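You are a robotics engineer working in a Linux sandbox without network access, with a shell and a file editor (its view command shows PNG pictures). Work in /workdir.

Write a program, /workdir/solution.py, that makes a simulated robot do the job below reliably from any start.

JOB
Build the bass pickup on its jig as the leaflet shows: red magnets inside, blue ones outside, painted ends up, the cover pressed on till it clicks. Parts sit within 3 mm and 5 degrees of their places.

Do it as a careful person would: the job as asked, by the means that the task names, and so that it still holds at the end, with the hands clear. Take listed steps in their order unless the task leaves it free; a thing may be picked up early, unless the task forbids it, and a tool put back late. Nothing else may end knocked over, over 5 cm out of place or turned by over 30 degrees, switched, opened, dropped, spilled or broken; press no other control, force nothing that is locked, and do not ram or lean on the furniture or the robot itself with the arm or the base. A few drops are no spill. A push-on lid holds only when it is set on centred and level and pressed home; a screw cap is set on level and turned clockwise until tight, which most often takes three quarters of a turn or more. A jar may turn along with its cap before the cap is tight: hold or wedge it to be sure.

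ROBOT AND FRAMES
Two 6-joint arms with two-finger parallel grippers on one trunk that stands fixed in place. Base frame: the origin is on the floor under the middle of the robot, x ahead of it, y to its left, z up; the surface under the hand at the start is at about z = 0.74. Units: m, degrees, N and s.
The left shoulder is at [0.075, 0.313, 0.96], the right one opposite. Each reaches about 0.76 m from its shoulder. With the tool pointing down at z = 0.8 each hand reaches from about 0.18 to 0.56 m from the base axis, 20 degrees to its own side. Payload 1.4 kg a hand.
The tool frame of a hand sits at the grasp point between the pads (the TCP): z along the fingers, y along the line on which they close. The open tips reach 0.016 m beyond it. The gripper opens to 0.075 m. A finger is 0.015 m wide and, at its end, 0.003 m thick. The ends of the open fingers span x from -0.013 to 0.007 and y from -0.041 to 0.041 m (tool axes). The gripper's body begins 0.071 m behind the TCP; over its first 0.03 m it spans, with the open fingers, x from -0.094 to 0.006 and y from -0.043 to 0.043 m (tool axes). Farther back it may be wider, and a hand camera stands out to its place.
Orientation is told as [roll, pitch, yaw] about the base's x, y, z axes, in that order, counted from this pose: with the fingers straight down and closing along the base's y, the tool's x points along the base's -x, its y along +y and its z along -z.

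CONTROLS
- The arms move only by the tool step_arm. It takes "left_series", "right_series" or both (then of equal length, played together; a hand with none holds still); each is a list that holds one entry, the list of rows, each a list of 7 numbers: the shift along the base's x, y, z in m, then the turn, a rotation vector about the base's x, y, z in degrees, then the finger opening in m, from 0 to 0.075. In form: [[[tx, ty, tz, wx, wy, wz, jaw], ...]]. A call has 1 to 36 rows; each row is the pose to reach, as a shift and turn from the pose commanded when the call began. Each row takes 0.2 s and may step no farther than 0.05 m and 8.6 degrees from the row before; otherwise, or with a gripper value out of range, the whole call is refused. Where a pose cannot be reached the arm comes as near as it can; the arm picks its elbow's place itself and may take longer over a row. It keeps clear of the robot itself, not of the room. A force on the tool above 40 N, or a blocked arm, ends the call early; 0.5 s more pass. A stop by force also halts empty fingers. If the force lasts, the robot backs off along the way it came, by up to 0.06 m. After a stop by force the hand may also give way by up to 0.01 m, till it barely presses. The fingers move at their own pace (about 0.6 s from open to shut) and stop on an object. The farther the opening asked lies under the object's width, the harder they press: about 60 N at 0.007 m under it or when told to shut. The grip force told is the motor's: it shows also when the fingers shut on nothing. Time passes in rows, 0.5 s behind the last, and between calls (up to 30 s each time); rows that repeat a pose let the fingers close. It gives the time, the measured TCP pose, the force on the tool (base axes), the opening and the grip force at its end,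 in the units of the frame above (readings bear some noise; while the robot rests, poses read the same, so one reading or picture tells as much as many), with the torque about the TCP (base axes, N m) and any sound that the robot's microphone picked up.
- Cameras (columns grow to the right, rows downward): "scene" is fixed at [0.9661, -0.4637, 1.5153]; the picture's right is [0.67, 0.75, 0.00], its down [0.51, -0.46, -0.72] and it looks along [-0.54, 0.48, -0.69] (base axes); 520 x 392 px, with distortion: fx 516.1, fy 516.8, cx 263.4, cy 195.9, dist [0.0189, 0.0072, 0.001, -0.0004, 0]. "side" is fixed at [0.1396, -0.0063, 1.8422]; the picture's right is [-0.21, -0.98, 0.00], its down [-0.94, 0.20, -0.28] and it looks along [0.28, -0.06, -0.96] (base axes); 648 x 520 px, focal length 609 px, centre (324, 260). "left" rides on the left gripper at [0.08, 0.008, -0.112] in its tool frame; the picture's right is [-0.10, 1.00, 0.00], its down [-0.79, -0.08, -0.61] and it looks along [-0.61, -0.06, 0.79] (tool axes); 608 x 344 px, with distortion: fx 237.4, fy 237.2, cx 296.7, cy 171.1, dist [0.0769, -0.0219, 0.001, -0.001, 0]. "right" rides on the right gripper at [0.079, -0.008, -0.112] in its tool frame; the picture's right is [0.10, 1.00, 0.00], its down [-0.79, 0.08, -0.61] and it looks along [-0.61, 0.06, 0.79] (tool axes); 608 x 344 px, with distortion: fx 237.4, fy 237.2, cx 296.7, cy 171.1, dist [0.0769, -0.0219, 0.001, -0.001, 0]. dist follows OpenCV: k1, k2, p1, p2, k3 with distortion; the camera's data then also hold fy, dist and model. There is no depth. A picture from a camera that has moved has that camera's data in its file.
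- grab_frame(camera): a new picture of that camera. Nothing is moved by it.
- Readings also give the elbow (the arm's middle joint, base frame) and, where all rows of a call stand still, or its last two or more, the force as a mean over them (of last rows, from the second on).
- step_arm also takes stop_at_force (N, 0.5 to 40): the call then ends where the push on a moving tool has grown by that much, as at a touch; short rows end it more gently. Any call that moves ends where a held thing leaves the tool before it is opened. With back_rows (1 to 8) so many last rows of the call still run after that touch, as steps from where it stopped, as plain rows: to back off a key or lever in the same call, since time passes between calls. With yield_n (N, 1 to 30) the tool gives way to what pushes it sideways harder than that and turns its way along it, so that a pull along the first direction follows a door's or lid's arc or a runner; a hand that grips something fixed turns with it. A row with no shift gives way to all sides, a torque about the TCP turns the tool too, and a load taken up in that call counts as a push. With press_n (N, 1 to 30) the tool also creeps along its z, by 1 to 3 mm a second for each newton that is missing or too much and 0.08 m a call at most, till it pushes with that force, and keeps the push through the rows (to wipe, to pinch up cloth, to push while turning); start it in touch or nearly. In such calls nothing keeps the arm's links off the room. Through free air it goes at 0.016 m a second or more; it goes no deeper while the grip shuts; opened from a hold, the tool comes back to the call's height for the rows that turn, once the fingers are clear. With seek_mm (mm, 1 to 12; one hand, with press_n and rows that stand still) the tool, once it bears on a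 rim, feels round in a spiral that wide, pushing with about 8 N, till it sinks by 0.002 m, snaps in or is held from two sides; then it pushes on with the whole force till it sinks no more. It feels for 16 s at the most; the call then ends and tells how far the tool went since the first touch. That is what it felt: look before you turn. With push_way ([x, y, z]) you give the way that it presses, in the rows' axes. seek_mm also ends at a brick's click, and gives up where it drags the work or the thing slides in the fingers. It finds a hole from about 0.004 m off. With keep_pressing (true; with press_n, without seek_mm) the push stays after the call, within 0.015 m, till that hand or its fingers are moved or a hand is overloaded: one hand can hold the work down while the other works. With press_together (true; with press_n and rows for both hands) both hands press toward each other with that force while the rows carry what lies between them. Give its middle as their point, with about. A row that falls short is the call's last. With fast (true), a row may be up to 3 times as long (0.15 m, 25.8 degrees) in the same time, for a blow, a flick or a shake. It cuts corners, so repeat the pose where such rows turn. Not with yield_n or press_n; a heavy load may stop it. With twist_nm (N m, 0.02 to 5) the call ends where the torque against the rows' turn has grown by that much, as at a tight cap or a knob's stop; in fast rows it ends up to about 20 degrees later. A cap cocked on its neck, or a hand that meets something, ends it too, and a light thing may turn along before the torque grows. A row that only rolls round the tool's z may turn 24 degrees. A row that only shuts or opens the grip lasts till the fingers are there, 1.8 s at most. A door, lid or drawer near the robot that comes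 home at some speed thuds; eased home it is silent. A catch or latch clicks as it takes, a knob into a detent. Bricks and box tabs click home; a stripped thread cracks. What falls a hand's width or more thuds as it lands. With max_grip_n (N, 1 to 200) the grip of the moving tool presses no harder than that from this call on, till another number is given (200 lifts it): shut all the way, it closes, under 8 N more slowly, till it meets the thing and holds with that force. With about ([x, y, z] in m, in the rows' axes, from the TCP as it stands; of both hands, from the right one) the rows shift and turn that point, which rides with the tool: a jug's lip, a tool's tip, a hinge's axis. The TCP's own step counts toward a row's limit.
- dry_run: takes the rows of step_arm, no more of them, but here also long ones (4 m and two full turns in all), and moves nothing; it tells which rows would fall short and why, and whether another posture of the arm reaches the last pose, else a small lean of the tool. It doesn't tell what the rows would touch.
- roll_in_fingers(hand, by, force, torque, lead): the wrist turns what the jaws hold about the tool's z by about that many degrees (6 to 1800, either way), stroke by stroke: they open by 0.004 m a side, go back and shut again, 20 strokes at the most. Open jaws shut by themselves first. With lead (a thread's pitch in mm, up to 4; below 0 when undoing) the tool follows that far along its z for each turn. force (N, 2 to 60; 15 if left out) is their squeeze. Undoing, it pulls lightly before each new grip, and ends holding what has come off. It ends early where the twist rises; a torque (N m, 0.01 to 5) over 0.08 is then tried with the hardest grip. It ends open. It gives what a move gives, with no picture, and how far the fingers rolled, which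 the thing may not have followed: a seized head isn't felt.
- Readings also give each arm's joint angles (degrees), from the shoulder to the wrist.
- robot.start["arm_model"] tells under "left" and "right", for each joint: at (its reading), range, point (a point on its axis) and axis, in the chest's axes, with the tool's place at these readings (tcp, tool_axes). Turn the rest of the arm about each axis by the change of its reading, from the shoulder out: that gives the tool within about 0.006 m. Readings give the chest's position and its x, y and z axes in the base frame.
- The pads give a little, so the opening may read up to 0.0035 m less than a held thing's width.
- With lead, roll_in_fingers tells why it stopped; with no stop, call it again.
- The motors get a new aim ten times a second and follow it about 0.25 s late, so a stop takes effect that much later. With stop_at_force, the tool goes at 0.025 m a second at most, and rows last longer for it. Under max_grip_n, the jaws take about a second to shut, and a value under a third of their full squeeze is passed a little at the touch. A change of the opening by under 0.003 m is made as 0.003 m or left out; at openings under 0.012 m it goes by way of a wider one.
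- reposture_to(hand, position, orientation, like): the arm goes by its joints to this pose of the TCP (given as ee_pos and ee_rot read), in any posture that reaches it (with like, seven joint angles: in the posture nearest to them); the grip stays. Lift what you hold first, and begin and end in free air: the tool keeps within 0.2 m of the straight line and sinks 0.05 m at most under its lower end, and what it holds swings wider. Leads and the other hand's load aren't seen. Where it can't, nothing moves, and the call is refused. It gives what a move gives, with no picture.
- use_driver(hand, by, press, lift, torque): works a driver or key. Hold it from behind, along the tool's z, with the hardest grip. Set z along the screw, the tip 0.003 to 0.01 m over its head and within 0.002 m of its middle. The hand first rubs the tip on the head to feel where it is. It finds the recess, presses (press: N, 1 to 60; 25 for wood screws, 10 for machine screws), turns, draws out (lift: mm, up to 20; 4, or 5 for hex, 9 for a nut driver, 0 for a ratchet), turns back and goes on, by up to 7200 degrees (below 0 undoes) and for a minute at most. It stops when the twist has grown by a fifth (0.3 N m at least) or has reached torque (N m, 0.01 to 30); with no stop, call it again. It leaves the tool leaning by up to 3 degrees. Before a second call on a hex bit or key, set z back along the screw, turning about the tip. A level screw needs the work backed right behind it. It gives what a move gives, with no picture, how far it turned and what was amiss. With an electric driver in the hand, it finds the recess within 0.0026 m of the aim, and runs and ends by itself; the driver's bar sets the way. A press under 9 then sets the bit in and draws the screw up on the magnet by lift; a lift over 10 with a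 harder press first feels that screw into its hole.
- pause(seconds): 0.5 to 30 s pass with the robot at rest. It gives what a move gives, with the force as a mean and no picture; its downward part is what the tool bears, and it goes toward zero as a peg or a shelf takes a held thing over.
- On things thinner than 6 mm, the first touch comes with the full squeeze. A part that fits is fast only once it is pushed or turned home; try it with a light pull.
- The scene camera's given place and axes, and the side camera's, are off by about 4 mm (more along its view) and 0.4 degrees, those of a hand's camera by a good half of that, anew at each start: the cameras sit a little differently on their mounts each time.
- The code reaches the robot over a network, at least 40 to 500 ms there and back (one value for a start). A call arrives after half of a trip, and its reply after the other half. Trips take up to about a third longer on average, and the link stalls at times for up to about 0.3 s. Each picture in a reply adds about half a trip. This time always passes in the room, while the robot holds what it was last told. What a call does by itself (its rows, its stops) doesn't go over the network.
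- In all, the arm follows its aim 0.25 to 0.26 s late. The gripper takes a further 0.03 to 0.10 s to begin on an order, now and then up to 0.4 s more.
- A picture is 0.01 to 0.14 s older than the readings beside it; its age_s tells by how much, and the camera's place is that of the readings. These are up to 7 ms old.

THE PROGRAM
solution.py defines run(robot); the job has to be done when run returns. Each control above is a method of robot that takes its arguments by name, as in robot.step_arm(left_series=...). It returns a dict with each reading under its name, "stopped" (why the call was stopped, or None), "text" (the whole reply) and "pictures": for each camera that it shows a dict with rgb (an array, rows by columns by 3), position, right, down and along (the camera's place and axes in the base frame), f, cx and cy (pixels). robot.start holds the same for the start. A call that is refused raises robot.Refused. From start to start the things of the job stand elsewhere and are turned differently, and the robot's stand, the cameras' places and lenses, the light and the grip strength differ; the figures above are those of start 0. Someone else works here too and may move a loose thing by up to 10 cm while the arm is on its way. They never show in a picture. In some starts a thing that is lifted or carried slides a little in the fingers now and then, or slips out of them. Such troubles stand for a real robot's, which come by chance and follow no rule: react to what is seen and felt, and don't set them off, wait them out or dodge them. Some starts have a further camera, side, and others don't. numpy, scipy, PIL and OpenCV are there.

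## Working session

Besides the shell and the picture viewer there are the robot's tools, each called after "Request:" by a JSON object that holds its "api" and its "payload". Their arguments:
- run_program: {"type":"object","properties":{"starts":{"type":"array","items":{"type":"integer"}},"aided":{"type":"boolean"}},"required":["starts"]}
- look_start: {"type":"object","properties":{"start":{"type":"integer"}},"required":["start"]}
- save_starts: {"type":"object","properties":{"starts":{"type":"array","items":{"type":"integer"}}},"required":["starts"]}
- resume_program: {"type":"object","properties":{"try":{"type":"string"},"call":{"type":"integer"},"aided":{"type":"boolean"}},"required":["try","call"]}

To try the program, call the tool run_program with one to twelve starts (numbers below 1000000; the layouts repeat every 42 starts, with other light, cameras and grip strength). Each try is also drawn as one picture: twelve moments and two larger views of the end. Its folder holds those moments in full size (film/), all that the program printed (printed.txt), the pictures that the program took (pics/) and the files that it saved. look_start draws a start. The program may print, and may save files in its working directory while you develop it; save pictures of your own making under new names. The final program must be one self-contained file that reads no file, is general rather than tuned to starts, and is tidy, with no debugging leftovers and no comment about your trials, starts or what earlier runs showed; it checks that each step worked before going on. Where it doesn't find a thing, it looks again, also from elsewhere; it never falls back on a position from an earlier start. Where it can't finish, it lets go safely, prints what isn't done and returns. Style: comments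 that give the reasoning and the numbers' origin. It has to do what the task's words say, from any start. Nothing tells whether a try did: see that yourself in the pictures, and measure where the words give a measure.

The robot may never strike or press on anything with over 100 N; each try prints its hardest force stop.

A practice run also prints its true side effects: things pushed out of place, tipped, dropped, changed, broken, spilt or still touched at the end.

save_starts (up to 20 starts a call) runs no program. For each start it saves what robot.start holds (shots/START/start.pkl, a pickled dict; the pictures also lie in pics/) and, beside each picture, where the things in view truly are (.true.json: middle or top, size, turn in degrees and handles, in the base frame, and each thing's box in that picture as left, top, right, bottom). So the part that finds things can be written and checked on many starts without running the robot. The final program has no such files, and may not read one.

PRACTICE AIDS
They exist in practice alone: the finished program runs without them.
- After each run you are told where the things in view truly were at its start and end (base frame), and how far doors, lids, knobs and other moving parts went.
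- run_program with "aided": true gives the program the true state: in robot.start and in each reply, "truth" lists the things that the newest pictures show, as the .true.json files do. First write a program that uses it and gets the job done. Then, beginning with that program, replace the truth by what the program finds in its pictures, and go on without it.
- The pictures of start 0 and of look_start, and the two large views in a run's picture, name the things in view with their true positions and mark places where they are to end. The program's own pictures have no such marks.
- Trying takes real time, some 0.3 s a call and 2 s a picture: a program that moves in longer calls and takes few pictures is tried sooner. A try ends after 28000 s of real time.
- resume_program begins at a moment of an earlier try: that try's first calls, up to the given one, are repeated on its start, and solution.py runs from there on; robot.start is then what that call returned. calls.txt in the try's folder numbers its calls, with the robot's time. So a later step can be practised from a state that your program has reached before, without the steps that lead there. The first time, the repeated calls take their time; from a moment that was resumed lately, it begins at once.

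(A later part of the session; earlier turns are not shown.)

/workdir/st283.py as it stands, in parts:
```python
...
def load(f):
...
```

Request:
{"api": "run_program", "payload": {"starts": [340,341,342,343,344,345,346,347,348,349,350,351], "aided": false}}

```text
start 340: the program ran to its end; ended at 596 s after 292 calls; force stops 0; side effects: none; picture: runs/051_start340/film.png
truly, at the start (base frame, m): brass baseplate middle [0.376, 0.12, 0.753], turned 91.0 degrees; copper coil middle [0.489, -0.367, 0.759], turned 98.0 degrees; short magnet middle [0.535, -0.408, 0.752], turned 94.0 degrees; tall magnet middle [0.376, -0.219, 0.753], turned -152.0 degrees; tall magnet middle [0.517, -0.214, 0.753], turned 84.0 degrees; short magnet middle [0.391, -0.389, 0.752], turned -81.0 degrees; top plate middle [0.477, 0.112, 0.759], turned 0.0 degrees; pickup cover middle [0.477, 0.042, 0.76], turned 0.0 degrees; magnet board middle [0.47, -0.315, 0.746], turned -90.0 degrees; pickup jig middle [0.47, -0.1, 0.753], turned -90.0 degrees; yellow patch plug middle [0.46, -0.486, 0.747], turned 2.0 degrees; yellow patch plug middle [0.5, -0.486, 0.747], turned 2.0 degrees; pickup leaflet middle [0.634, -0.1, 0.883], turned -90.0 degrees; blue patch plug middle [0.54, -0.486, 0.747], turned 2.0 degrees; plate board middle [0.47, 0.115, 0.748], turned -90.0 degrees; blue patch plug middle [0.58, -0.486, 0.747], turned 2.0 degrees
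truly, at the end (base frame, m): brass baseplate middle [0.47, -0.101, 0.763], turned 90.0 degrees; copper coil middle [0.469, -0.101, 0.768], turned -90.0 degrees; short magnet middle [0.469, -0.13, 0.773], turned -61.0 degrees; tall magnet middle [0.469, -0.11, 0.774], turned 135.0 degrees; tall magnet middle [0.469, -0.091, 0.774], turned -66.0 degrees; short magnet middle [0.469, -0.071, 0.773], turned -151.0 degrees; top plate middle [0.469, -0.101, 0.777], turned -90.0 degrees; pickup cover middle [0.47, -0.101, 0.771], turned 90.0 degrees; red patch plug middle [0.46, 0.285, 0.747], turned -178.0 degrees; red patch lead middle [0.481, 0.409, 0.743]; yellow patch plug middle [0.46, -0.486, 0.747], turned 2.0 degrees; magnet board middle [0.47, -0.315, 0.746], turned -90.0 degrees; red patch plug middle [0.5, 0.285, 0.747], turned -178.0 degrees; yellow patch plug middle [0.5, -0.486, 0.747], turned 2.0 degrees; green patch plug middle [0.54, 0.285, 0.747], turned -178.0 degrees; green patch lead middle [0.56, 0.409, 0.743]
truly, parts that move: middle fret slides from 0 (shut) to 2 (open) mm: 0 at the start, 0 to 0 on the way, 0 at the end
The pickup is built and its cover has clicked.

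start 341: the program ran to its end; ended at 683 s after 312 calls; force stops 0; side effects: none; picture: runs/051_start341/film.png
truly, at the start (base frame, m): brass baseplate middle [0.521, 0.178, 0.761], turned 167.0 degrees; copper coil middle [0.379, -0.273, 0.755], turned 38.0 degrees; short magnet middle [0.379, -0.36, 0.746], turned 85.0 degrees; tall magnet middle [0.377, -0.395, 0.753], turned 52.0 degrees; tall magnet middle [0.523, -0.216, 0.753], turned -125.0 degrees; short magnet middle [0.476, -0.41, 0.752], turned 149.0 degrees; top plate middle [0.466, 0.096, 0.759], turned -3.0 degrees; pickup cover middle [0.462, 0.026, 0.76], turned -3.0 degrees; plate board middle [0.46, 0.1, 0.748], turned -93.0 degrees; magnet board middle [0.47, -0.315, 0.746], turned -90.0 degrees; pickup jig middle [0.47, -0.1, 0.753], turned -90.0 degrees; red patch plug middle [0.46, 0.285, 0.747], turned -178.0 degrees; red patch plug middle [0.5, 0.285, 0.747], turned -178.0 degrees; pickup leaflet middle [0.634, -0.1, 0.883], turned -90.0 degrees; green patch plug middle [0.54, 0.285, 0.747], turned -178.0 degrees; yellow patch plug middle [0.46, -0.486, 0.747], turned 2.0 degrees
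truly, at the end (base frame, m): brass baseplate middle [0.469, -0.101, 0.763], turned 90.0 degrees; copper coil middle [0.469, -0.101, 0.768], turned 90.0 degrees; short magnet middle [0.469, -0.131, 0.773], turned -165.0 degrees; tall magnet middle [0.469, -0.111, 0.774], turned -24.0 degrees; tall magnet middle [0.469, -0.091, 0.774], turned 85.0 degrees; short magnet middle [0.469, -0.072, 0.773], turned 74.0 degrees; top plate middle [0.469, -0.101, 0.777], turned -90.0 degrees; pickup cover middle [0.469, -0.101, 0.771], turned 90.0 degrees; red patch lead middle [0.481, 0.409, 0.743]; red patch plug middle [0.46, 0.285, 0.747], turned -178.0 degrees; yellow patch plug middle [0.46, -0.486, 0.747], turned 2.0 degrees; magnet board middle [0.47, -0.315, 0.746], turned -90.0 degrees; red patch plug middle [0.5, 0.285, 0.747], turned -178.0 degrees; yellow patch plug middle [0.5, -0.486, 0.747], turned 2.0 degrees; green patch plug middle [0.54, 0.285, 0.747], turned -178.0 degrees; blue patch plug middle [0.54, -0.486, 0.747], turned 2.0 degrees
truly, parts that move: middle fret slides from 0 (shut) to 2 (open) mm: 0 at the start, 0 to 0 on the way, 0 at the end
The pickup is built and its cover has clicked.

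start 342: the program ran to its end; ended at 603 s after 268 calls; force stops 0; side effects: none; picture: runs/051_start342/film.png
truly, at the start (base frame, m): brass baseplate middle [0.449, 0.204, 0.764], turned 71.0 degrees; copper coil middle [0.526, -0.375, 0.759], turned -120.0 degrees; short magnet middle [0.378, -0.307, 0.752], turned 57.0 degrees; tall magnet middle [0.44, -0.249, 0.758], turned -90.0 degrees; tall magnet middle [0.457, -0.407, 0.753], turned 164.0 degrees; short magnet middle [0.396, -0.251, 0.752], turned -165.0 degrees; top plate middle [0.477, 0.112, 0.759], turned 0.0 degrees; pickup cover middle [0.396, 0.056, 0.76], turned -8.0 degrees; magnet board middle [0.47, -0.315, 0.746], turned -90.0 degrees; yellow patch plug middle [0.46, -0.486, 0.747], turned 2.0 degrees; plate board middle [0.47, 0.115, 0.748], turned -90.0 degrees; pickup jig middle [0.47, -0.1, 0.753], turned -90.0 degrees; yellow patch plug middle [0.5, -0.486, 0.747], turned 2.0 degrees; blue patch plug middle [0.54, -0.486, 0.747], turned 2.0 degrees; blue patch plug middle [0.58, -0.486, 0.747], turned 2.0 degrees; pickup leaflet middle [0.637, -0.083, 0.883], turned -89.0 degrees
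truly, at the end (base frame, m): brass baseplate middle [0.47, -0.1, 0.763], turned 90.0 degrees; copper coil middle [0.47, -0.1, 0.768], turned -90.0 degrees; short magnet middle [0.469, -0.13, 0.773], turned -34.0 degrees; tall magnet middle [0.47, -0.091, 0.774], turned -165.0 degrees; tall magnet middle [0.47, -0.11, 0.774], turned 89.0 degrees; short magnet middle [0.47, -0.071, 0.773], turned 120.0 degrees; top plate middle [0.47, -0.101, 0.777], turned -90.0 degrees; pickup cover middle [0.47, -0.1, 0.771], turned 89.0 degrees; red patch lead middle [0.481, 0.409, 0.743]; red patch plug middle [0.46, 0.285, 0.747], turned -178.0 degrees; yellow patch plug middle [0.46, -0.486, 0.747], turned 2.0 degrees; magnet board middle [0.47, -0.315, 0.746], turned -90.0 degrees; red patch plug middle [0.5, 0.285, 0.747], turned -178.0 degrees; yellow patch plug middle [0.5, -0.486, 0.747], turned 2.0 degrees; green patch plug middle [0.54, 0.285, 0.747], turned -178.0 degrees; green patch lead middle [0.56, 0.409, 0.743]
truly, parts that move: middle fret slides from 0 (shut) to 2 (open) mm: 0 at the start, 0 to 0 on the way, 0 at the end
The pickup is built and its cover has clicked.

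start 343: the program ran to its end; ended at 572 s after 278 calls; force stops 0; side effects: none; picture: runs/051_start343/film.png
truly, at the start (base frame, m): brass baseplate middle [0.527, 0.341, 0.76], turned 6.0 degrees; copper coil middle [0.433, -0.11, 0.759], turned 16.0 degrees; short magnet middle [0.381, -0.169, 0.752], turned 75.0 degrees; tall magnet middle [0.385, -0.244, 0.753], turned 44.0 degrees; tall magnet middle [0.38, -0.061, 0.753], turned -8.0 degrees; short magnet middle [0.436, -0.259, 0.752], turned 150.0 degrees; top plate middle [0.454, 0.262, 0.759], turned -11.0 degrees; pickup cover middle [0.44, 0.193, 0.76], turned -11.0 degrees; plate board middle [0.448, 0.266, 0.748], turned -101.0 degrees; magnet board middle [0.47, -0.165, 0.746], turned -90.0 degrees; pickup jig middle [0.47, 0.05, 0.753], turned -90.0 degrees; red patch plug middle [0.46, 0.435, 0.747], turned -178.0 degrees; red patch plug middle [0.5, 0.435, 0.747], turned -178.0 degrees; green patch plug middle [0.54, 0.435, 0.747], turned -178.0 degrees; pickup leaflet middle [0.629, 0.004, 0.883], turned -90.0 degrees; green patch plug middle [0.58, 0.435, 0.747], turned -178.0 degrees
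truly, at the end (base frame, m): brass baseplate middle [0.47, 0.05, 0.763], turned -90.0 degrees; copper coil middle [0.47, 0.05, 0.768], turned 90.0 degrees; short magnet middle [0.469, 0.021, 0.773], turned -135.0 degrees; tall magnet middle [0.47, 0.04, 0.774], turned -31.0 degrees; tall magnet middle [0.47, 0.06, 0.774], turned 7.0 degrees; short magnet middle [0.47, 0.079, 0.773], turned 165.0 degrees; top plate middle [0.47, 0.05, 0.777], turned -90.0 degrees; pickup cover middle [0.47, 0.05, 0.771], turned -91.0 degrees; red patch plug middle [0.46, 0.435, 0.747], turned -178.0 degrees; yellow patch plug middle [0.46, -0.335, 0.747], turned 2.0 degrees; plate board middle [0.448, 0.266, 0.748], turned -101.0 degrees; red patch plug middle [0.5, 0.435, 0.747], turned -178.0 degrees; yellow patch lead middle [0.48, -0.459, 0.743]; yellow patch plug middle [0.5, -0.335, 0.747], turned 2.0 degrees; red patch lead middle [0.48, 0.559, 0.743]; green patch plug middle [0.54, 0.435, 0.747], turned -178.0 degrees
truly, parts that move: middle fret slides from 0 (shut) to 2 (open) mm: 0 at the start, 0 to 0 on the way, 0 at the end
The pickup is built and its cover has clicked.

start 344: the program ran to its end; ended at 645 s after 279 calls; force stops 0; side effects: none; picture: runs/051_start344/film.png
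truly, at the start (base frame, m): brass baseplate middle [0.377, 0.354, 0.755], turned 168.0 degrees; copper coil middle [0.454, -0.224, 0.759], turned 151.0 degrees; short magnet middle [0.444, -0.147, 0.756], turned -89.0 degrees; tall magnet middle [0.474, -0.07, 0.753], turned 26.0 degrees; tall magnet middle [0.512, -0.066, 0.753], turned -160.0 degrees; short magnet middle [0.377, -0.07, 0.752], turned 142.0 degrees; top plate middle [0.477, 0.262, 0.759], turned 0.0 degrees; pickup cover middle [0.477, 0.192, 0.76], turned 0.0 degrees; magnet board middle [0.475, -0.169, 0.746], turned -89.0 degrees; pickup jig middle [0.47, 0.05, 0.753], turned -90.0 degrees; plate board middle [0.47, 0.265, 0.748], turned -90.0 degrees; pickup leaflet middle [0.634, 0.05, 0.883], turned -90.0 degrees; yellow patch plug middle [0.46, -0.336, 0.747], turned 2.0 degrees; red patch plug middle [0.46, 0.435, 0.747], turned -178.0 degrees; yellow patch plug middle [0.5, -0.336, 0.747], turned 2.0 degrees; red patch plug middle [0.5, 0.435, 0.747], turned -178.0 degrees
truly, at the end (base frame, m): brass baseplate middle [0.47, 0.049, 0.763], turned 90.0 degrees; copper coil middle [0.47, 0.049, 0.768], turned -90.0 degrees; short magnet middle [0.469, 0.02, 0.773], turned 65.0 degrees; tall magnet middle [0.469, 0.04, 0.774], turned 56.0 degrees; tall magnet middle [0.469, 0.059, 0.774], turned -160.0 degrees; short magnet middle [0.47, 0.079, 0.773], turned 19.0 degrees; top plate middle [0.47, 0.049, 0.777], turned -90.0 degrees; pickup cover middle [0.47, 0.049, 0.771], turned -90.0 degrees; red patch plug middle [0.46, 0.435, 0.747], turned -178.0 degrees; yellow patch plug middle [0.46, -0.336, 0.747], turned 2.0 degrees; red patch plug middle [0.5, 0.435, 0.747], turned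 -178.0 degrees; plate board middle [0.47, 0.265, 0.748], turned -90.0 degrees; yellow patch lead middle [0.48, -0.459, 0.743]; yellow patch plug middle [0.5, -0.336, 0.747], turned 2.0 degrees; red patch lead middle [0.481, 0.559, 0.743]; green patch plug middle [0.54, 0.435, 0.747], turned -178.0 degrees
truly, parts that move: middle fret slides from 0 (shut) to 2 (open) mm: 0 at the start, 0 to 0 on the way, 0 at the end
The pickup is built and its cover has clicked.

start 345: the program ran to its end; ended at 588 s after 265 calls; force stops 0; side effects: none; picture: runs/051_start345/film.png
truly, at the start (base frame, m): brass baseplate middle [0.483, 0.24, 0.763], turned -180.0 degrees; copper coil middle [0.56, -0.351, 0.759], turned -92.0 degrees; short magnet middle [0.511, -0.166, 0.752], turned 36.0 degrees; tall magnet middle [0.447, -0.195, 0.753], turned 107.0 degrees; tall magnet middle [0.431, -0.249, 0.753], turned 107.0 degrees; short magnet middle [0.583, -0.162, 0.752], turned 81.0 degrees; top plate middle [0.527, 0.162, 0.759], turned 0.0 degrees; pickup cover middle [0.432, 0.095, 0.756], turned -89.0 degrees; magnet board middle [0.52, -0.265, 0.746], turned -102.0 degrees; pickup jig middle [0.52, -0.05, 0.753], turned -90.0 degrees; plate board middle [0.52, 0.165, 0.748], turned -90.0 degrees; yellow patch plug middle [0.51, -0.436, 0.747], turned 2.0 degrees; pickup leaflet middle [0.684, -0.05, 0.883], turned -90.0 degrees; red patch plug middle [0.51, 0.335, 0.747], turned -178.0 degrees; yellow patch plug middle [0.55, -0.436, 0.747], turned 2.0 degrees; red patch plug middle [0.55, 0.335, 0.747], turned -178.0 degrees
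truly, at the end (base frame, m): brass baseplate middle [0.52, -0.051, 0.763], turned 90.0 degrees; copper coil middle [0.519, -0.051, 0.768], turned 90.0 degrees; short magnet middle [0.519, -0.08, 0.773], turned -115.0 degrees; tall magnet middle [0.519, -0.061, 0.774], turned -119.0 degrees; tall magnet middle [0.519, -0.041, 0.774], turned 31.0 degrees; short magnet middle [0.519, -0.021, 0.773], turned -114.0 degrees; top plate middle [0.519, -0.051, 0.777], turned -91.0 degrees; pickup cover middle [0.52, -0.051, 0.771], turned -91.0 degrees; yellow patch plug middle [0.51, -0.436, 0.747], turned 2.0 degrees; red patch plug middle [0.51, 0.335, 0.747], turned -178.0 degrees; yellow patch plug middle [0.55, -0.436, 0.747], turned 2.0 degrees; magnet board middle [0.52, -0.265, 0.746], turned -102.0 degrees; red patch lead middle [0.531, 0.459, 0.743]; red patch plug middle [0.55, 0.335, 0.747], turned -178.0 degrees; yellow patch lead middle [0.53, -0.559, 0.743]; blue patch plug middle [0.59, -0.436, 0.747], turned 2.0 degrees
truly, parts that move: middle fret slides from 0 (shut) to 2 (open) mm: 0 at the start, 0 to 0 on the way, 0 at the end
The pickup is built and its cover has clicked.

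start 346: the program ran to its end; ended at 609 s after 276 calls; force stops 0; side effects: none; picture: runs/051_start346/film.png
truly, at the start (base frame, m): brass baseplate middle [0.401, 0.335, 0.757], turned -74.0 degrees; copper coil middle [0.375, -0.235, 0.747], turned -97.0 degrees; short magnet middle [0.44, -0.143, 0.756], turned -90.0 degrees; tall magnet middle [0.45, -0.07, 0.753], turned -88.0 degrees; tall magnet middle [0.416, -0.06, 0.753], turned 109.0 degrees; short magnet middle [0.388, -0.141, 0.752], turned -29.0 degrees; top plate middle [0.475, 0.259, 0.759], turned 1.0 degrees; pickup cover middle [0.422, 0.203, 0.76], turned -170.0 degrees; plate board middle [0.469, 0.262, 0.748], turned -89.0 degrees; yellow patch plug middle [0.46, -0.336, 0.747], turned 2.0 degrees; yellow patch lead middle [0.48, -0.459, 0.743]; red patch plug middle [0.46, 0.435, 0.747], turned -178.0 degrees; pickup jig middle [0.47, 0.05, 0.753], turned -90.0 degrees; yellow patch plug middle [0.5, -0.336, 0.747], turned 2.0 degrees; red patch plug middle [0.5, 0.435, 0.747], turned -178.0 degrees; blue patch plug middle [0.54, -0.336, 0.747], turned 2.0 degrees
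truly, at the end (base frame, m): brass baseplate middle [0.47, 0.049, 0.763], turned -90.0 degrees; copper coil middle [0.469, 0.05, 0.768], turned -90.0 degrees; short magnet middle [0.469, 0.02, 0.773], turned 60.0 degrees; tall magnet middle [0.469, 0.04, 0.774], turned 94.0 degrees; tall magnet middle [0.469, 0.059, 0.774], turned 107.0 degrees; short magnet middle [0.469, 0.079, 0.773], turned -148.0 degrees; top plate middle [0.469, 0.05, 0.777], turned -90.0 degrees; pickup cover middle [0.47, 0.049, 0.771], turned 90.0 degrees; yellow patch plug middle [0.46, -0.336, 0.747], turned 2.0 degrees; red patch plug middle [0.46, 0.435, 0.747], turned -178.0 degrees; yellow patch lead middle [0.48, -0.459, 0.743]; yellow patch plug middle [0.5, -0.336, 0.747], turned 2.0 degrees; red patch plug middle [0.5, 0.435, 0.747], turned -178.0 degrees; plate board middle [0.469, 0.262, 0.748], turned -89.0 degrees; red patch lead middle [0.481, 0.559, 0.743]; blue patch plug middle [0.54, -0.336, 0.747], turned 2.0 degrees
truly, parts that move: middle fret slides from 0 (shut) to 2 (open) mm: 0 at the start, 0 to 0 on the way, 0 at the end
The pickup is built and its cover has clicked.

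start 347: the program ran to its end; ended at 847 s after 338 calls; force stops 0; side effects: none; picture: runs/051_start347/film.png
truly, at the start (base frame, m): brass baseplate middle [0.584, 0.295, 0.762], turned 106.0 degrees; copper coil middle [0.608, -0.249, 0.759], turned 15.0 degrees; short magnet middle [0.496, -0.261, 0.752], turned -21.0 degrees; tall magnet middle [0.541, -0.115, 0.753], turned -28.0 degrees; tall magnet middle [0.491, -0.18, 0.753], turned -118.0 degrees; short magnet middle [0.514, -0.107, 0.746], turned 155.0 degrees; top plate middle [0.577, 0.211, 0.759], turned 0.0 degrees; pickup cover middle [0.461, 0.25, 0.75], turned -95.0 degrees; yellow patch plug middle [0.56, -0.386, 0.747], turned 2.0 degrees; plate board middle [0.57, 0.215, 0.748], turned -90.0 degrees; pickup jig middle [0.57, 0.0, 0.753], turned -90.0 degrees; yellow patch lead middle [0.58, -0.509, 0.743]; yellow patch plug middle [0.6, -0.386, 0.747], turned 2.0 degrees; blue patch plug middle [0.64, -0.386, 0.747], turned 2.0 degrees; magnet board middle [0.57, -0.215, 0.746], turned -90.0 degrees; red patch plug middle [0.56, 0.385, 0.747], turned -178.0 degrees
truly, at the end (base frame, m): brass baseplate middle [0.57, 0.0, 0.763], turned 90.0 degrees; copper coil middle [0.569, 0.001, 0.768], turned 90.0 degrees; short magnet middle [0.569, 0.03, 0.773], turned 16.0 degrees; tall magnet middle [0.569, 0.01, 0.774], turned -13.0 degrees; tall magnet middle [0.569, -0.009, 0.774], turned -63.0 degrees; short magnet middle [0.57, -0.029, 0.773], turned -132.0 degrees; top plate middle [0.569, 0.0, 0.777], turned -89.0 degrees; pickup cover middle [0.57, 0.0, 0.771], turned 91.0 degrees; yellow patch plug middle [0.56, -0.386, 0.747], turned 2.0 degrees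; red patch plug middle [0.56, 0.385, 0.747], turned -180.0 degrees; yellow patch plug middle [0.6, -0.386, 0.747], turned 2.0 degrees; red patch plug middle [0.6, 0.385, 0.747], turned -178.0 degrees; red patch lead middle [0.581, 0.509, 0.743]; yellow patch lead middle [0.58, -0.509, 0.743]; magnet board middle [0.57, -0.215, 0.746], turned -90.0 degrees; plate board middle [0.57, 0.215, 0.748], turned -90.0 degrees
The pickup is built and its cover has clicked.

start 348: the program ran to its end; ended at 755 s after 300 calls; force stops 0; side effects: none; picture: runs/051_start348/film.png
truly, at the start (base frame, m): brass baseplate middle [0.521, 0.382, 0.76], turned 155.0 degrees; copper coil middle [0.505, -0.115, 0.759], turned -90.0 degrees; short magnet middle [0.378, -0.205, 0.752], turned -126.0 degrees; tall magnet middle [0.378, -0.014, 0.753], turned 141.0 degrees; tall magnet middle [0.521, -0.208, 0.753], turned 63.0 degrees; short magnet middle [0.396, -0.12, 0.752], turned 126.0 degrees; top plate middle [0.467, 0.303, 0.759], turned 3.0 degrees; pickup cover middle [0.45, 0.233, 0.76], turned 7.0 degrees; plate board middle [0.46, 0.306, 0.748], turned -87.0 degrees; pickup jig middle [0.47, 0.1, 0.753], turned -90.0 degrees; yellow patch lead middle [0.48, -0.409, 0.743]; yellow patch plug middle [0.46, -0.285, 0.747], turned 2.0 degrees; pickup leaflet middle [0.634, 0.1, 0.883], turned -90.0 degrees; red patch plug middle [0.46, 0.485, 0.747], turned -178.0 degrees; yellow patch plug middle [0.5, -0.285, 0.747], turned 2.0 degrees; red patch plug middle [0.5, 0.485, 0.747], turned -178.0 degrees
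truly, at the end (base frame, m): brass baseplate middle [0.47, 0.1, 0.763], turned 90.0 degrees; copper coil middle [0.469, 0.099, 0.768], turned -90.0 degrees; short magnet middle [0.47, 0.07, 0.773], turned 162.0 degrees; tall magnet middle [0.47, 0.109, 0.774], turned 45.0 degrees; tall magnet middle [0.47, 0.089, 0.774], turned -105.0 degrees; short magnet middle [0.47, 0.129, 0.773], turned -164.0 degrees; top plate middle [0.469, 0.099, 0.777], turned -90.0 degrees; pickup cover middle [0.47, 0.1, 0.771], turned -90.0 degrees; yellow patch lead middle [0.48, -0.409, 0.743]; yellow patch plug middle [0.46, -0.285, 0.747], turned 2.0 degrees; red patch plug middle [0.46, 0.485, 0.747], turned -178.0 degrees; plate board middle [0.46, 0.306, 0.748], turned -87.0 degrees; yellow patch plug middle [0.5, -0.285, 0.747], turned 2.0 degrees; red patch plug middle [0.5, 0.485, 0.747], turned -178.0 degrees; blue patch plug middle [0.54, -0.285, 0.747], turned 2.0 degrees; blue patch lead middle [0.56, -0.409, 0.743]
truly, parts that move: middle fret slides from 0 (shut) to 2 (open) mm: 0 at the start, 0 to 0 on the way, 0 at the end
The pickup is built and its cover has clicked.

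start 349: the program ran to its end; ended at 609 s after 292 calls; force stops 0; side effects: none; picture: runs/051_start349/film.png
truly, at the start (base frame, m): brass baseplate middle [0.399, 0.381, 0.758], turned -22.0 degrees; copper coil middle [0.399, -0.114, 0.758], turned -150.0 degrees; short magnet middle [0.438, -0.01, 0.752], turned -124.0 degrees; tall magnet middle [0.485, -0.016, 0.753], turned -92.0 degrees; tall magnet middle [0.466, -0.209, 0.753], turned -82.0 degrees; short magnet middle [0.44, -0.181, 0.756], turned -90.0 degrees; top plate middle [0.477, 0.312, 0.759], turned 0.0 degrees; pickup cover middle [0.383, 0.25, 0.756], turned 93.0 degrees; yellow patch lead middle [0.48, -0.409, 0.743]; yellow patch plug middle [0.46, -0.286, 0.747], turned 2.0 degrees; yellow patch plug middle [0.5, -0.286, 0.747], turned 2.0 degrees; plate board middle [0.47, 0.315, 0.748], turned -90.0 degrees; blue patch lead middle [0.56, -0.409, 0.743]; blue patch plug middle [0.54, -0.286, 0.747], turned 2.0 degrees; pickup jig middle [0.47, 0.1, 0.753], turned -90.0 degrees; blue patch plug middle [0.58, -0.286, 0.747], turned 2.0 degrees
truly, at the end (base frame, m): brass baseplate middle [0.47, 0.1, 0.763], turned -90.0 degrees; copper coil middle [0.47, 0.1, 0.768], turned -90.0 degrees; short magnet middle [0.47, 0.129, 0.773], turned 105.0 degrees; tall magnet middle [0.469, 0.11, 0.774], turned 105.0 degrees; tall magnet middle [0.47, 0.091, 0.774], turned 117.0 degrees; short magnet middle [0.469, 0.071, 0.773], turned 118.0 degrees; top plate middle [0.47, 0.1, 0.777], turned -90.0 degrees; pickup cover middle [0.47, 0.1, 0.771], turned 90.0 degrees; red patch plug middle [0.46, 0.485, 0.747], turned -178.0 degrees; plate board middle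 [0.47, 0.315, 0.748], turned -90.0 degrees; yellow patch lead middle [0.48, -0.409, 0.743]; yellow patch plug middle [0.46, -0.286, 0.747], turned 2.0 degrees; red patch plug middle [0.5, 0.485, 0.747], turned -178.0 degrees; yellow patch plug middle [0.5, -0.286, 0.747], turned 2.0 degrees; green patch plug middle [0.54, 0.485, 0.747], turned -178.0 degrees; red patch lead middle [0.481, 0.609, 0.743]
truly, parts that move: middle fret slides from 0 (shut) to 2 (open) mm: 0 at the start, 0 to 0 on the way, 0 at the end
The pickup is built and its cover has clicked.

start 350: the program ran to its end; ended at 669 s after 290 calls; force stops 0; side effects: none; picture: runs/051_start350/film.png
truly, at the start (base frame, m): brass baseplate middle [0.422, 0.027, 0.752], turned -84.0 degrees; copper coil middle [0.518, -0.268, 0.759], turned -81.0 degrees; short magnet middle [0.431, -0.248, 0.752], turned 158.0 degrees; tall magnet middle [0.43, -0.395, 0.753], turned -83.0 degrees; tall magnet middle [0.433, -0.33, 0.753], turned 149.0 degrees; short magnet middle [0.49, -0.381, 0.756], turned -90.0 degrees; top plate middle [0.527, 0.112, 0.759], turned 0.0 degrees; pickup cover middle [0.527, 0.042, 0.76], turned 0.0 degrees; pickup jig middle [0.52, -0.1, 0.753], turned -90.0 degrees; magnet board middle [0.52, -0.315, 0.746], turned -90.0 degrees; red patch lead middle [0.531, 0.409, 0.743]; red patch plug middle [0.51, 0.285, 0.747], turned -178.0 degrees; red patch plug middle [0.55, 0.285, 0.747], turned -178.0 degrees; pickup leaflet middle [0.684, -0.1, 0.883], turned -90.0 degrees; green patch lead middle [0.61, 0.409, 0.743]; green patch plug middle [0.59, 0.285, 0.747], turned -178.0 degrees
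truly, at the end (base frame, m): brass baseplate middle [0.519, -0.101, 0.763], turned -90.0 degrees; copper coil middle [0.519, -0.101, 0.768], turned 90.0 degrees; short magnet middle [0.519, -0.072, 0.773], turned -62.0 degrees; tall magnet middle [0.519, -0.091, 0.774], turned -155.0 degrees; tall magnet middle [0.519, -0.111, 0.774], turned 74.0 degrees; short magnet middle [0.519, -0.13, 0.773], turned -180.0 degrees; top plate middle [0.519, -0.1, 0.777], turned 90.0 degrees; pickup cover middle [0.519, -0.101, 0.771], turned 90.0 degrees; yellow patch plug middle [0.51, -0.486, 0.747], turned 2.0 degrees; magnet board middle [0.52, -0.315, 0.746], turned -90.0 degrees; red patch plug middle [0.51, 0.285, 0.747], turned -178.0 degrees; red patch lead middle [0.531, 0.409, 0.743]; yellow patch plug middle [0.55, -0.486, 0.747], turned 2.0 degrees; red patch plug middle [0.55, 0.285, 0.747], turned -178.0 degrees; blue patch plug middle [0.59, -0.486, 0.747], turned 2.0 degrees; yellow patch lead middle [0.53, -0.609, 0.743]
truly, parts that move: middle fret slides from 0 (shut) to 2 (open) mm: 0 at the start, 0 to 0 on the way, 0 at the end
The pickup is built and its cover has clicked.

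start 351: the program ran to its end; ended at 639 s after 272 calls; force stops 0; side effects: none; picture: runs/051_start351/film.png
truly, at the start (base frame, m): brass baseplate middle [0.383, 0.312, 0.754], turned -90.0 degrees; copper coil middle [0.505, -0.165, 0.759], turned -90.0 degrees; short magnet middle [0.378, -0.107, 0.752], turned -50.0 degrees; tall magnet middle [0.485, -0.066, 0.753], turned 158.0 degrees; tall magnet middle [0.378, -0.248, 0.753], turned 49.0 degrees; short magnet middle [0.44, -0.231, 0.756], turned -90.0 degrees; top plate middle [0.477, 0.262, 0.759], turned 0.0 degrees; pickup cover middle [0.477, 0.192, 0.76], turned 0.0 degrees; plate board middle [0.47, 0.265, 0.748], turned -90.0 degrees; pickup jig middle [0.47, 0.05, 0.753], turned -90.0 degrees; yellow patch plug middle [0.46, -0.336, 0.747], turned 2.0 degrees; yellow patch lead middle [0.48, -0.459, 0.743]; yellow patch plug middle [0.5, -0.336, 0.747], turned 2.0 degrees; red patch plug middle [0.46, 0.435, 0.747], turned -178.0 degrees; pickup leaflet middle [0.634, 0.05, 0.883], turned -90.0 degrees; red patch plug middle [0.5, 0.435, 0.747], turned -178.0 degrees
truly, at the end (base frame, m): brass baseplate middle [0.47, 0.049, 0.763], turned 90.0 degrees; copper coil middle [0.469, 0.05, 0.768], turned -90.0 degrees; short magnet middle [0.47, 0.02, 0.773], turned 103.0 degrees; tall magnet middle [0.469, 0.04, 0.774], turned -171.0 degrees; tall magnet middle [0.469, 0.06, 0.774], turned -26.0 degrees; short magnet middle [0.47, 0.079, 0.773], turned -164.0 degrees; top plate middle [0.469, 0.05, 0.777], turned -90.0 degrees; pickup cover middle [0.47, 0.049, 0.771], turned -89.0 degrees; yellow patch plug middle [0.46, -0.336, 0.747], turned 2.0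 degrees; red patch plug middle [0.46, 0.435, 0.747], turned -178.0 degrees; yellow patch lead middle [0.48, -0.459, 0.743]; yellow patch plug middle [0.5, -0.336, 0.747], turned 2.0 degrees; plate board middle [0.47, 0.265, 0.748], turned -90.0 degrees; blue patch plug middle [0.54, -0.336, 0.747], turned 2.0 degrees; red patch lead middle [0.481, 0.559, 0.743]; blue patch lead middle [0.56, -0.459, 0.743]
truly, parts that move: middle fret slides from 0 (shut) to 2 (open) mm: 0 at the start, 0 to 0 on the way, 0 at the end
The pickup is built and its cover has clicked.
```

```bash
cd /workdir && for s in 340 341 342 343 344 345 346 347 348 349 350 351; do d=runs/051_start$s; echo "== $s: $(ls $d | tr '\n' ' ') pics $(ls $d/pics 2>/dev/null | wc -l)"; cat $d/printed.txt; done; head -20 runs/051_start347/calls.txt | cut -c1-260; ls runs/051_start347/film
```

```text
== 340: calls.txt film film.png pics printed.txt solution.py  pics 248
The pickup is built and its cover has clicked.
== 341: calls.txt film film.png pics printed.txt solution.py  pics 256
The pickup is built and its cover has clicked.
== 342: calls.txt film film.png pics printed.txt solution.py  pics 224
The pickup is built and its cover has clicked.
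== 343: calls.txt film film.png pics printed.txt solution.py  pics 232
The pickup is built and its cover has clicked.
== 344: calls.txt film film.png pics printed.txt solution.py  pics 226
The pickup is built and its cover has clicked.
== 345: calls.txt film film.png pics printed.txt solution.py  pics 216
The pickup is built and its cover has clicked.
== 346: calls.txt film film.png pics printed.txt solution.py  pics 224
The pickup is built and its cover has clicked.
== 347: calls.txt film film.png pics printed.txt solution.py  pics 260
The pickup is built and its cover has clicked.
== 348: calls.txt film film.png pics printed.txt solution.py  pics 250
The pickup is built and its cover has clicked.
== 349: calls.txt film film.png pics printed.txt solution.py  pics 246
The pickup is built and its cover has clicked.
== 350: calls.txt film film.png pics printed.txt solution.py  pics 242
The pickup is built and its cover has clicked.
== 351: calls.txt film film.png pics printed.txt solution.py  pics 226
The pickup is built and its cover has clicked.
1 1.1 s reposture_to
2 4.0 s step_arm
3 4.2 s grab_frame
4 8.1 s step_arm
5 8.3 s grab_frame
6 12.0 s step_arm
7 12.2 s grab_frame
8 16.4 s step_arm
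9 17.3 s reposture_to
10 22.9 s step_arm
11 23.1 s grab_frame
12 27.1 s step_arm
13 27.3 s grab_frame
14 31.1 s step_arm
15 31.3 s grab_frame
16 64.9 s step_arm
17 65.8 s reposture_to
18 70.5 s step_arm
19 72.2 s step_arm
20 72.4 s grab_frame
00_0s.png
01_31s.png
02_87s.png
03_120s.png
04_152s.png
05_207s.png
06_257s.png
07_326s.png
08_415s.png
09_544s.png
10_696s.png
11_847s.png
```

View /workdir/runs/051_start347/film.png

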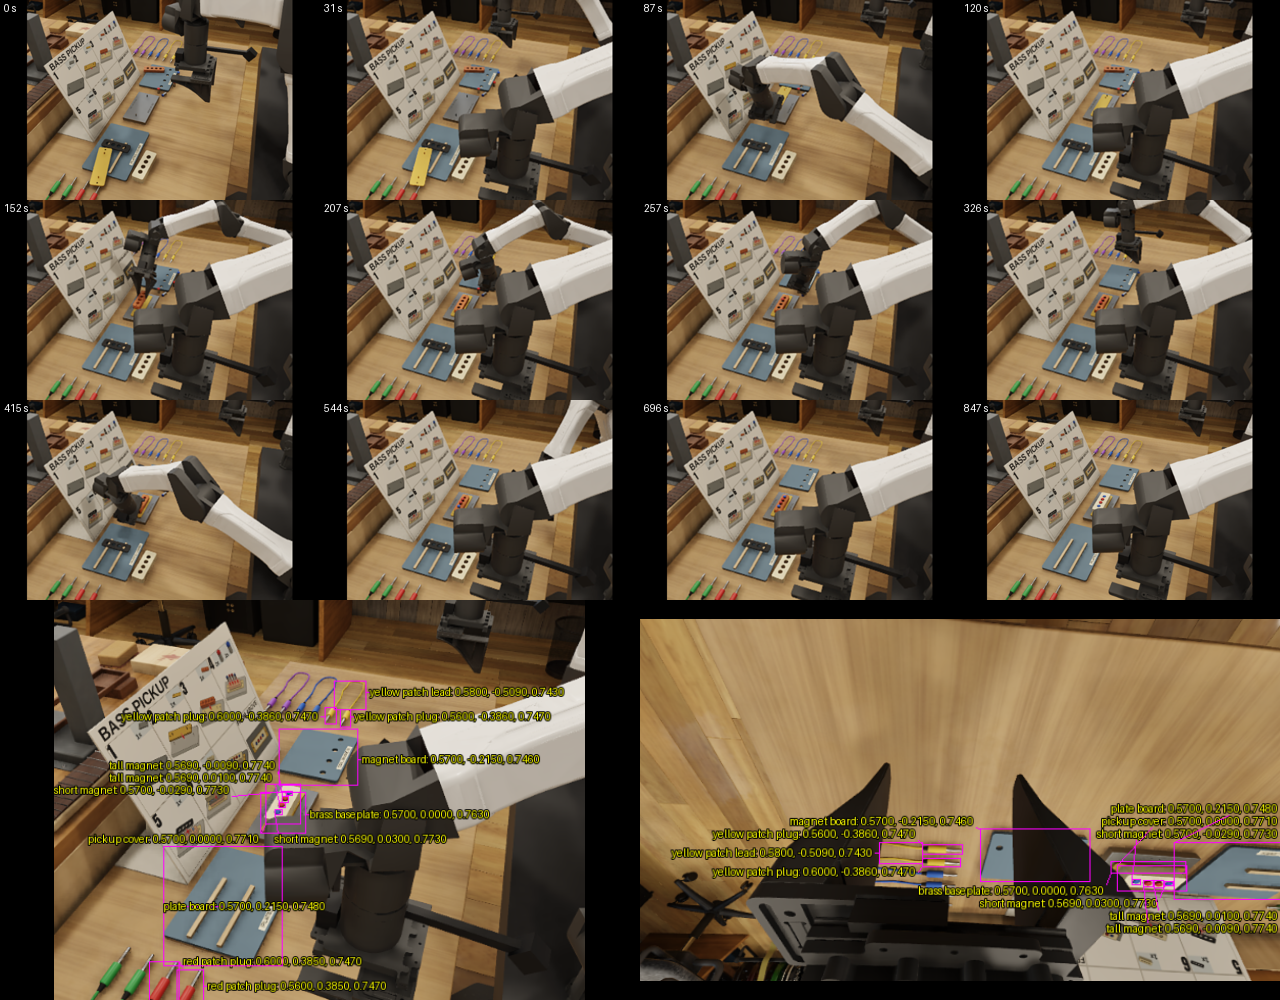

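```bash
cd /workdir && cut -d' ' -f4- runs/051_start3*/calls.txt | sort | uniq -c | sort -rn | head -20; ls runs/051_start347/pics | tail -8; cat runs/051_start347/pics/$(ls runs/051_start347/pics | grep json | tail -1); echo; grep -n "def \|raise \|print(" solution.py | sed -n 1,260p | cut -c1-150
```

```text
   2009 step_arm
   1377 grab_frame
     76 reposture_to
366_right.json
366_right.png
368_right.json
368_right.png
370_right.json
370_right.png
379_right.json
379_right.png
{"position": [0.4089, -0.011, 0.9138], "right": [0.0068, 0.9994, 0.0361], "down": [0.4878, -0.0348, 0.8723], "along": [0.8729, 0.0117, -0.4877], "f": 237.4, "cx": 296.7, "cy": 171.1, "fy": 237.2, "dist": [0.0769, -0.0219, 0.001, -0.001, 0], "model": "radial", "age_s": 0.029}
33:def rigid(shift=(0, 0, 0), turn=(0, 0, 0)):
42:def from_twist(twist):
46:def turn_of(pose):
51:def to_twist(pose):
55:def apply(pose, points):
60:def point(pose, local):
64:def flat(x, y, z, yaw=0.0):
68:def yaw_of(pose):
72:def tilt_of(pose):
76:def lifted(pose, height):
80:def drawn_back(tool, distance):
86:def carried(source, target):
93:def spread(*sigmas):
101:def tool_pose(position, yaw=0.0, lean=0.0):
114:    def __init__(self, size, colour, corner=0.0, kind="plate"):
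122:    def add_edge(self, points, along, face_a, face_b, crease=True, depth=0.0):
129:    def add_rim(self, points, normals, height, depth, crease, foot_shows):
135:    def fallen(self, tint, tipping):
141:    def width_in(self, grasp):
145:    def corners(self, margin=0.0):
150:def ring(count):
155:def rectangle(length, width, corner, pitch):
169:def slab(size, corner, colour, holes=(), posts=(), shaded=True):
192:def rod(length, colour, foot_shows=False, side_points=0):
211:def upright_rod(length, colour):
219:def lying_rod(length, colour):
235:def postures(plate, under, hollow=False):
291:def lower_corner(lean):
295:def finger_section(z, gap, side):
302:def finger_shape(gap):
317:def hand_spheres(*gaps):
338:def sample(image, pixels, smooth=cv2.INTER_LINEAR, border=cv2.BORDER_CONSTANT):
350:    def __init__(self, pose, information=np.zeros((6, 6)), edges=0.0, colour=0.0, seen=0.0):
356:    def good(self):
360:    def merit(self):
368:    def nudge(self, twist):
376:    def __init__(self, picture, gripper=None, wood=None):
389:    def project(self, points):
399:    def pixels(self, points):
403:    def ground(self, pixel, height):
411:    def _not_gripper(self, mount, gap):
422:    def _tones(self, wood):
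436:    def likeness(self, colour):
446:    def shows(self, points, blockers=()):
460:    def outline(self, shape, pose, blockers=()):
482:    def edge_offsets(self, pixels, normals, reach):
496:    def facing(self, surface, pose, blockers):
501:    def colour_at(self, colour, poses, points):
506:    def search(self, shape, pose, covariance, blockers):
530:    def polish(self, shape, start, expected, covariance, blockers):
555:    def fit(self, shape, expected, covariance, blockers=()):
564:    def spots(self, colour):
586:def top_view(views, colour, height):
597:def patches(views, shape, height, count, free=True):
627:    def __init__(self):
630:    def slots(self, item):
633:    def rates(self, *sources):
639:    def drop(self, item):
644:    def add(self, item, covariance, *sources):
652:    def loosen(self, item, covariance):
655:    def fade(self, offsets, kept):
661:    def between(self, view, thing):
668:    def learn(self, view, thing, fit):
694:    def __init__(self, covariance):
697:    def nudge(self, change):
704:    def __init__(self, robot, name, belief):
738:    def forward(self, q):
749:    def inverse(self, poses, q=None):
769:    def true(self, q=None):
773:    def pose(self, q=None):
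777:    def rates(self, target, angles):
782:    def joints(self, poses, near=None):
795:    def spheres(self, q, in_tool):
805:    def call(self, control, **arguments):
809:            raise Trouble(f"{control} was refused: {refusal}") from None
811:    def take_reading(self, reply):
817:    def take_picture(self, picture):
833:    def look(self):
850:    def send(self, aims, **options):
870:    def follow(self, path, pace=30.0, free=True):
892:    def learn_lags(self, changes):
895:    def lead(self, q, local, force):
901:    def load_width(self):
905:    def weight(self):
908:    def bearing(self, q):
912:    def settle_command(self):
923:    def within_limits(self, q):
926:    def within_reach(self, pose):
932:    def line(self, start, end):
942:    def slide_to(self, pose, pace=12.0, free=True):
945:    def trim(self, change, posture):
956:    def dip(self, angle):
961:    def pushing(self, q, local, force):
965:        def aims(vector):
968:        def beyond(vector):
978:    def push(self, local, force, change=np.zeros(6), wiggle=0.0):
988:    def ease(self):
992:    def grip(self, opening, **options):
997:    def body(self):
1027:    def __init__(self, name, shape):
1033:    def heights(self):
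1036:    def covers(self, places):
1044:    def __init__(self):
1053:    def known(self):
1056:    def put(self, thing, pose, covariance, beside=None):
1062:    def forget(self, thing):
1067:    def blockers(self, view, target=None):
1073:    def on_table(self, places):
1079:    def in_sight(self, view, places):
1082:    def measure(self, view, thing, start=None, slack=np.zeros((6, 6))):
1098:    def sight_jig(self, view):
1117:    def locate(self, views, shape, guess, covariance):
1132:    def room_for(self, shape, places):
1140:    def sightings(self, views, thing):
1155:    def find_slabs(self, views):
1170:    def surface(self, places):
1179:    def footholds(self, place):
1189:    def standing(self, patched, shape):
1208:    def lying(self, patched, shape):
1234:    def find_magnets(self, views):
1248:    def find_leaflet(self, views):
1266:    def clearance(self, spheres, but=None, table=TABLE):
1295:def symmetries(shape):
1300:def placings(shape):
1308:def grasps(shape):
1348:def effort(bench, arm, tools, gaps, part):
1372:    def __init__(self, colour, base, offset, entry=0.0, passing=None):
1377:    def pose(self):
1381:    def drop(self):
1386:    def offset_of(self, pose, shape):
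1396:    def __init__(self, cost, arm, part, turn, grasp, seat):
1400:    def tool(self):
1404:def table_seats(bench, part, tipped=False):
1422:def goals(bench, part, seats):
1429:def plan(bench, arms, parts, seats, chance):
1433:    def costs(arm, part, poses, play):      # poses x leans x kinds
1440:    def best(arm, part, total, seat):
1500:    def __init__(self, robot):
1521:    def travel(self, arm, goal):
1532:            raise Trouble(f"the {arm.name} arm does not reach that far")
1548:    def park(self, arm):
1554:    def must(arm, done):
1556:            raise Trouble(f"the {arm.load.name} slipped out of the fingers")
1558:            raise Trouble(f"the {arm.name} arm stopped short: {arm.reply['stopped'] or 'out of reach'}")
1562:    def go_to_lookout(self, arm, back, across, height, yaw):
1572:    def survey(self):
1600:    def look(self, arm, part=None, slack=np.zeros((6, 6))):
1624:    def inspect(self, part):
1629:            raise Trouble(f"the {part.name} is not where it should be")
1631:    def measure_load(self, arm, view):
1647:            raise Trouble(f"the {arm.load.name} is not seen in the hand")
1656:    def take(self, route):
1666:            raise Trouble(f"the {part.name} is not where it was")
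1678:            raise Trouble(f"the fingers did not close on the {part.name}")
1691:    def descend(self, arm, part, tool, rise, heights, along, across):
1704:                raise Trouble(f"the {part.name} is not where it was")
1715:        raise Trouble(f"the fingers do not get down to the {part.name}")
1719:    def way_down(self, arm, seat):
1729:    def deliver(self, arm, seat):
1735:                raise Trouble(f"the {part.name} lies so in the hand that it can't go to its seat")
1745:        raise Trouble(f"the {part.name} does not go down")
1747:    def lower(self, arm, seat, turn, drop):
1767:    def learn_depth(arm, height):
1774:    def set_down(self, arm, seats):
1795:    def let_go(self, arm):
1802:    def gauge(self, arm, seat, turn):
1814:    def line_up(self, arm, seat, turn):
1833:    def coax(self, arm, seat, turn):
1852:    def touch(self, part, yaws=(0,)):
1867:            raise Trouble(f"no hand can press on the {part.name}")
1874:    def release(self, arm, part):
1880:    def press(self, part):
1889:    def drag(self, part):
1908:    def snapped(self):
1913:    def open_seats(self):
1920:    def advance(self, seats):
1926:            raise Trouble(f"the {seats[0].colour} part is not found")
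1934:            raise Trouble(f"no hand could grip the {route.part.name} where it lay")
1942:    def chance(self, shape):
1946:    def settle(self, part, seats):
1962:            raise Trouble("the cover does not click")
1965:    def seat(self, part, seat):
1973:    def free_hands(self):
1984:    def build(self):
1997:                print("Setback:", trouble)
2000:    def finish(self):
2008:                    print("While clearing away:", trouble)
2010:        print("Not done: " + ", ".join(undone) if undone else "The pickup is built and its cover has clicked.")
2013:def run(robot):
```

```bash
cd /workdir && cat > m51.py <<'E'
import json,glob,numpy as np,cv2
jig={340:(.47,-.1),341:(.47,-.1),342:(.47,-.1),343:(.47,.05),344:(.47,.05),345:(.52,-.05),346:(.47,.05),347:(.57,0),348:(.47,.1),349:(.47,.1),350:(.52,-.1),351:(.47,.05)}
tiles=[]
for s,(x,y) in jig.items():
    f=sorted(glob.glob(f'runs/051_start{s}/pics/*.json'))[-1]
    j=json.load(open(f)); im=cv2.imread(f[:-5]+'.png')
    d=np.array([x,y,.78])-j['position']
    c=np.array([d@j['right'],d@j['down'],d@j['along']])
    u=j['cx']+j['f']*c[0]/c[2]; v=j['cy']+j['f']*c[1]/c[2]
    t=cv2.getRectSubPix(im,(200,140),(float(u),float(v)))
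    t=cv2.resize(t,(400,280),interpolation=cv2.INTER_CUBIC)
    cv2.putText(t,f'{s} {f.split("/")[-1][:-5]}',(5,18),0,.55,(0,255,255),2)
    tiles.append(t)
cv2.imwrite('ends51.png',np.vstack([np.hstack(tiles[i:i+3]) for i in range(0,12,3)]))
E
python m51.py
```

```text
(no output)
```

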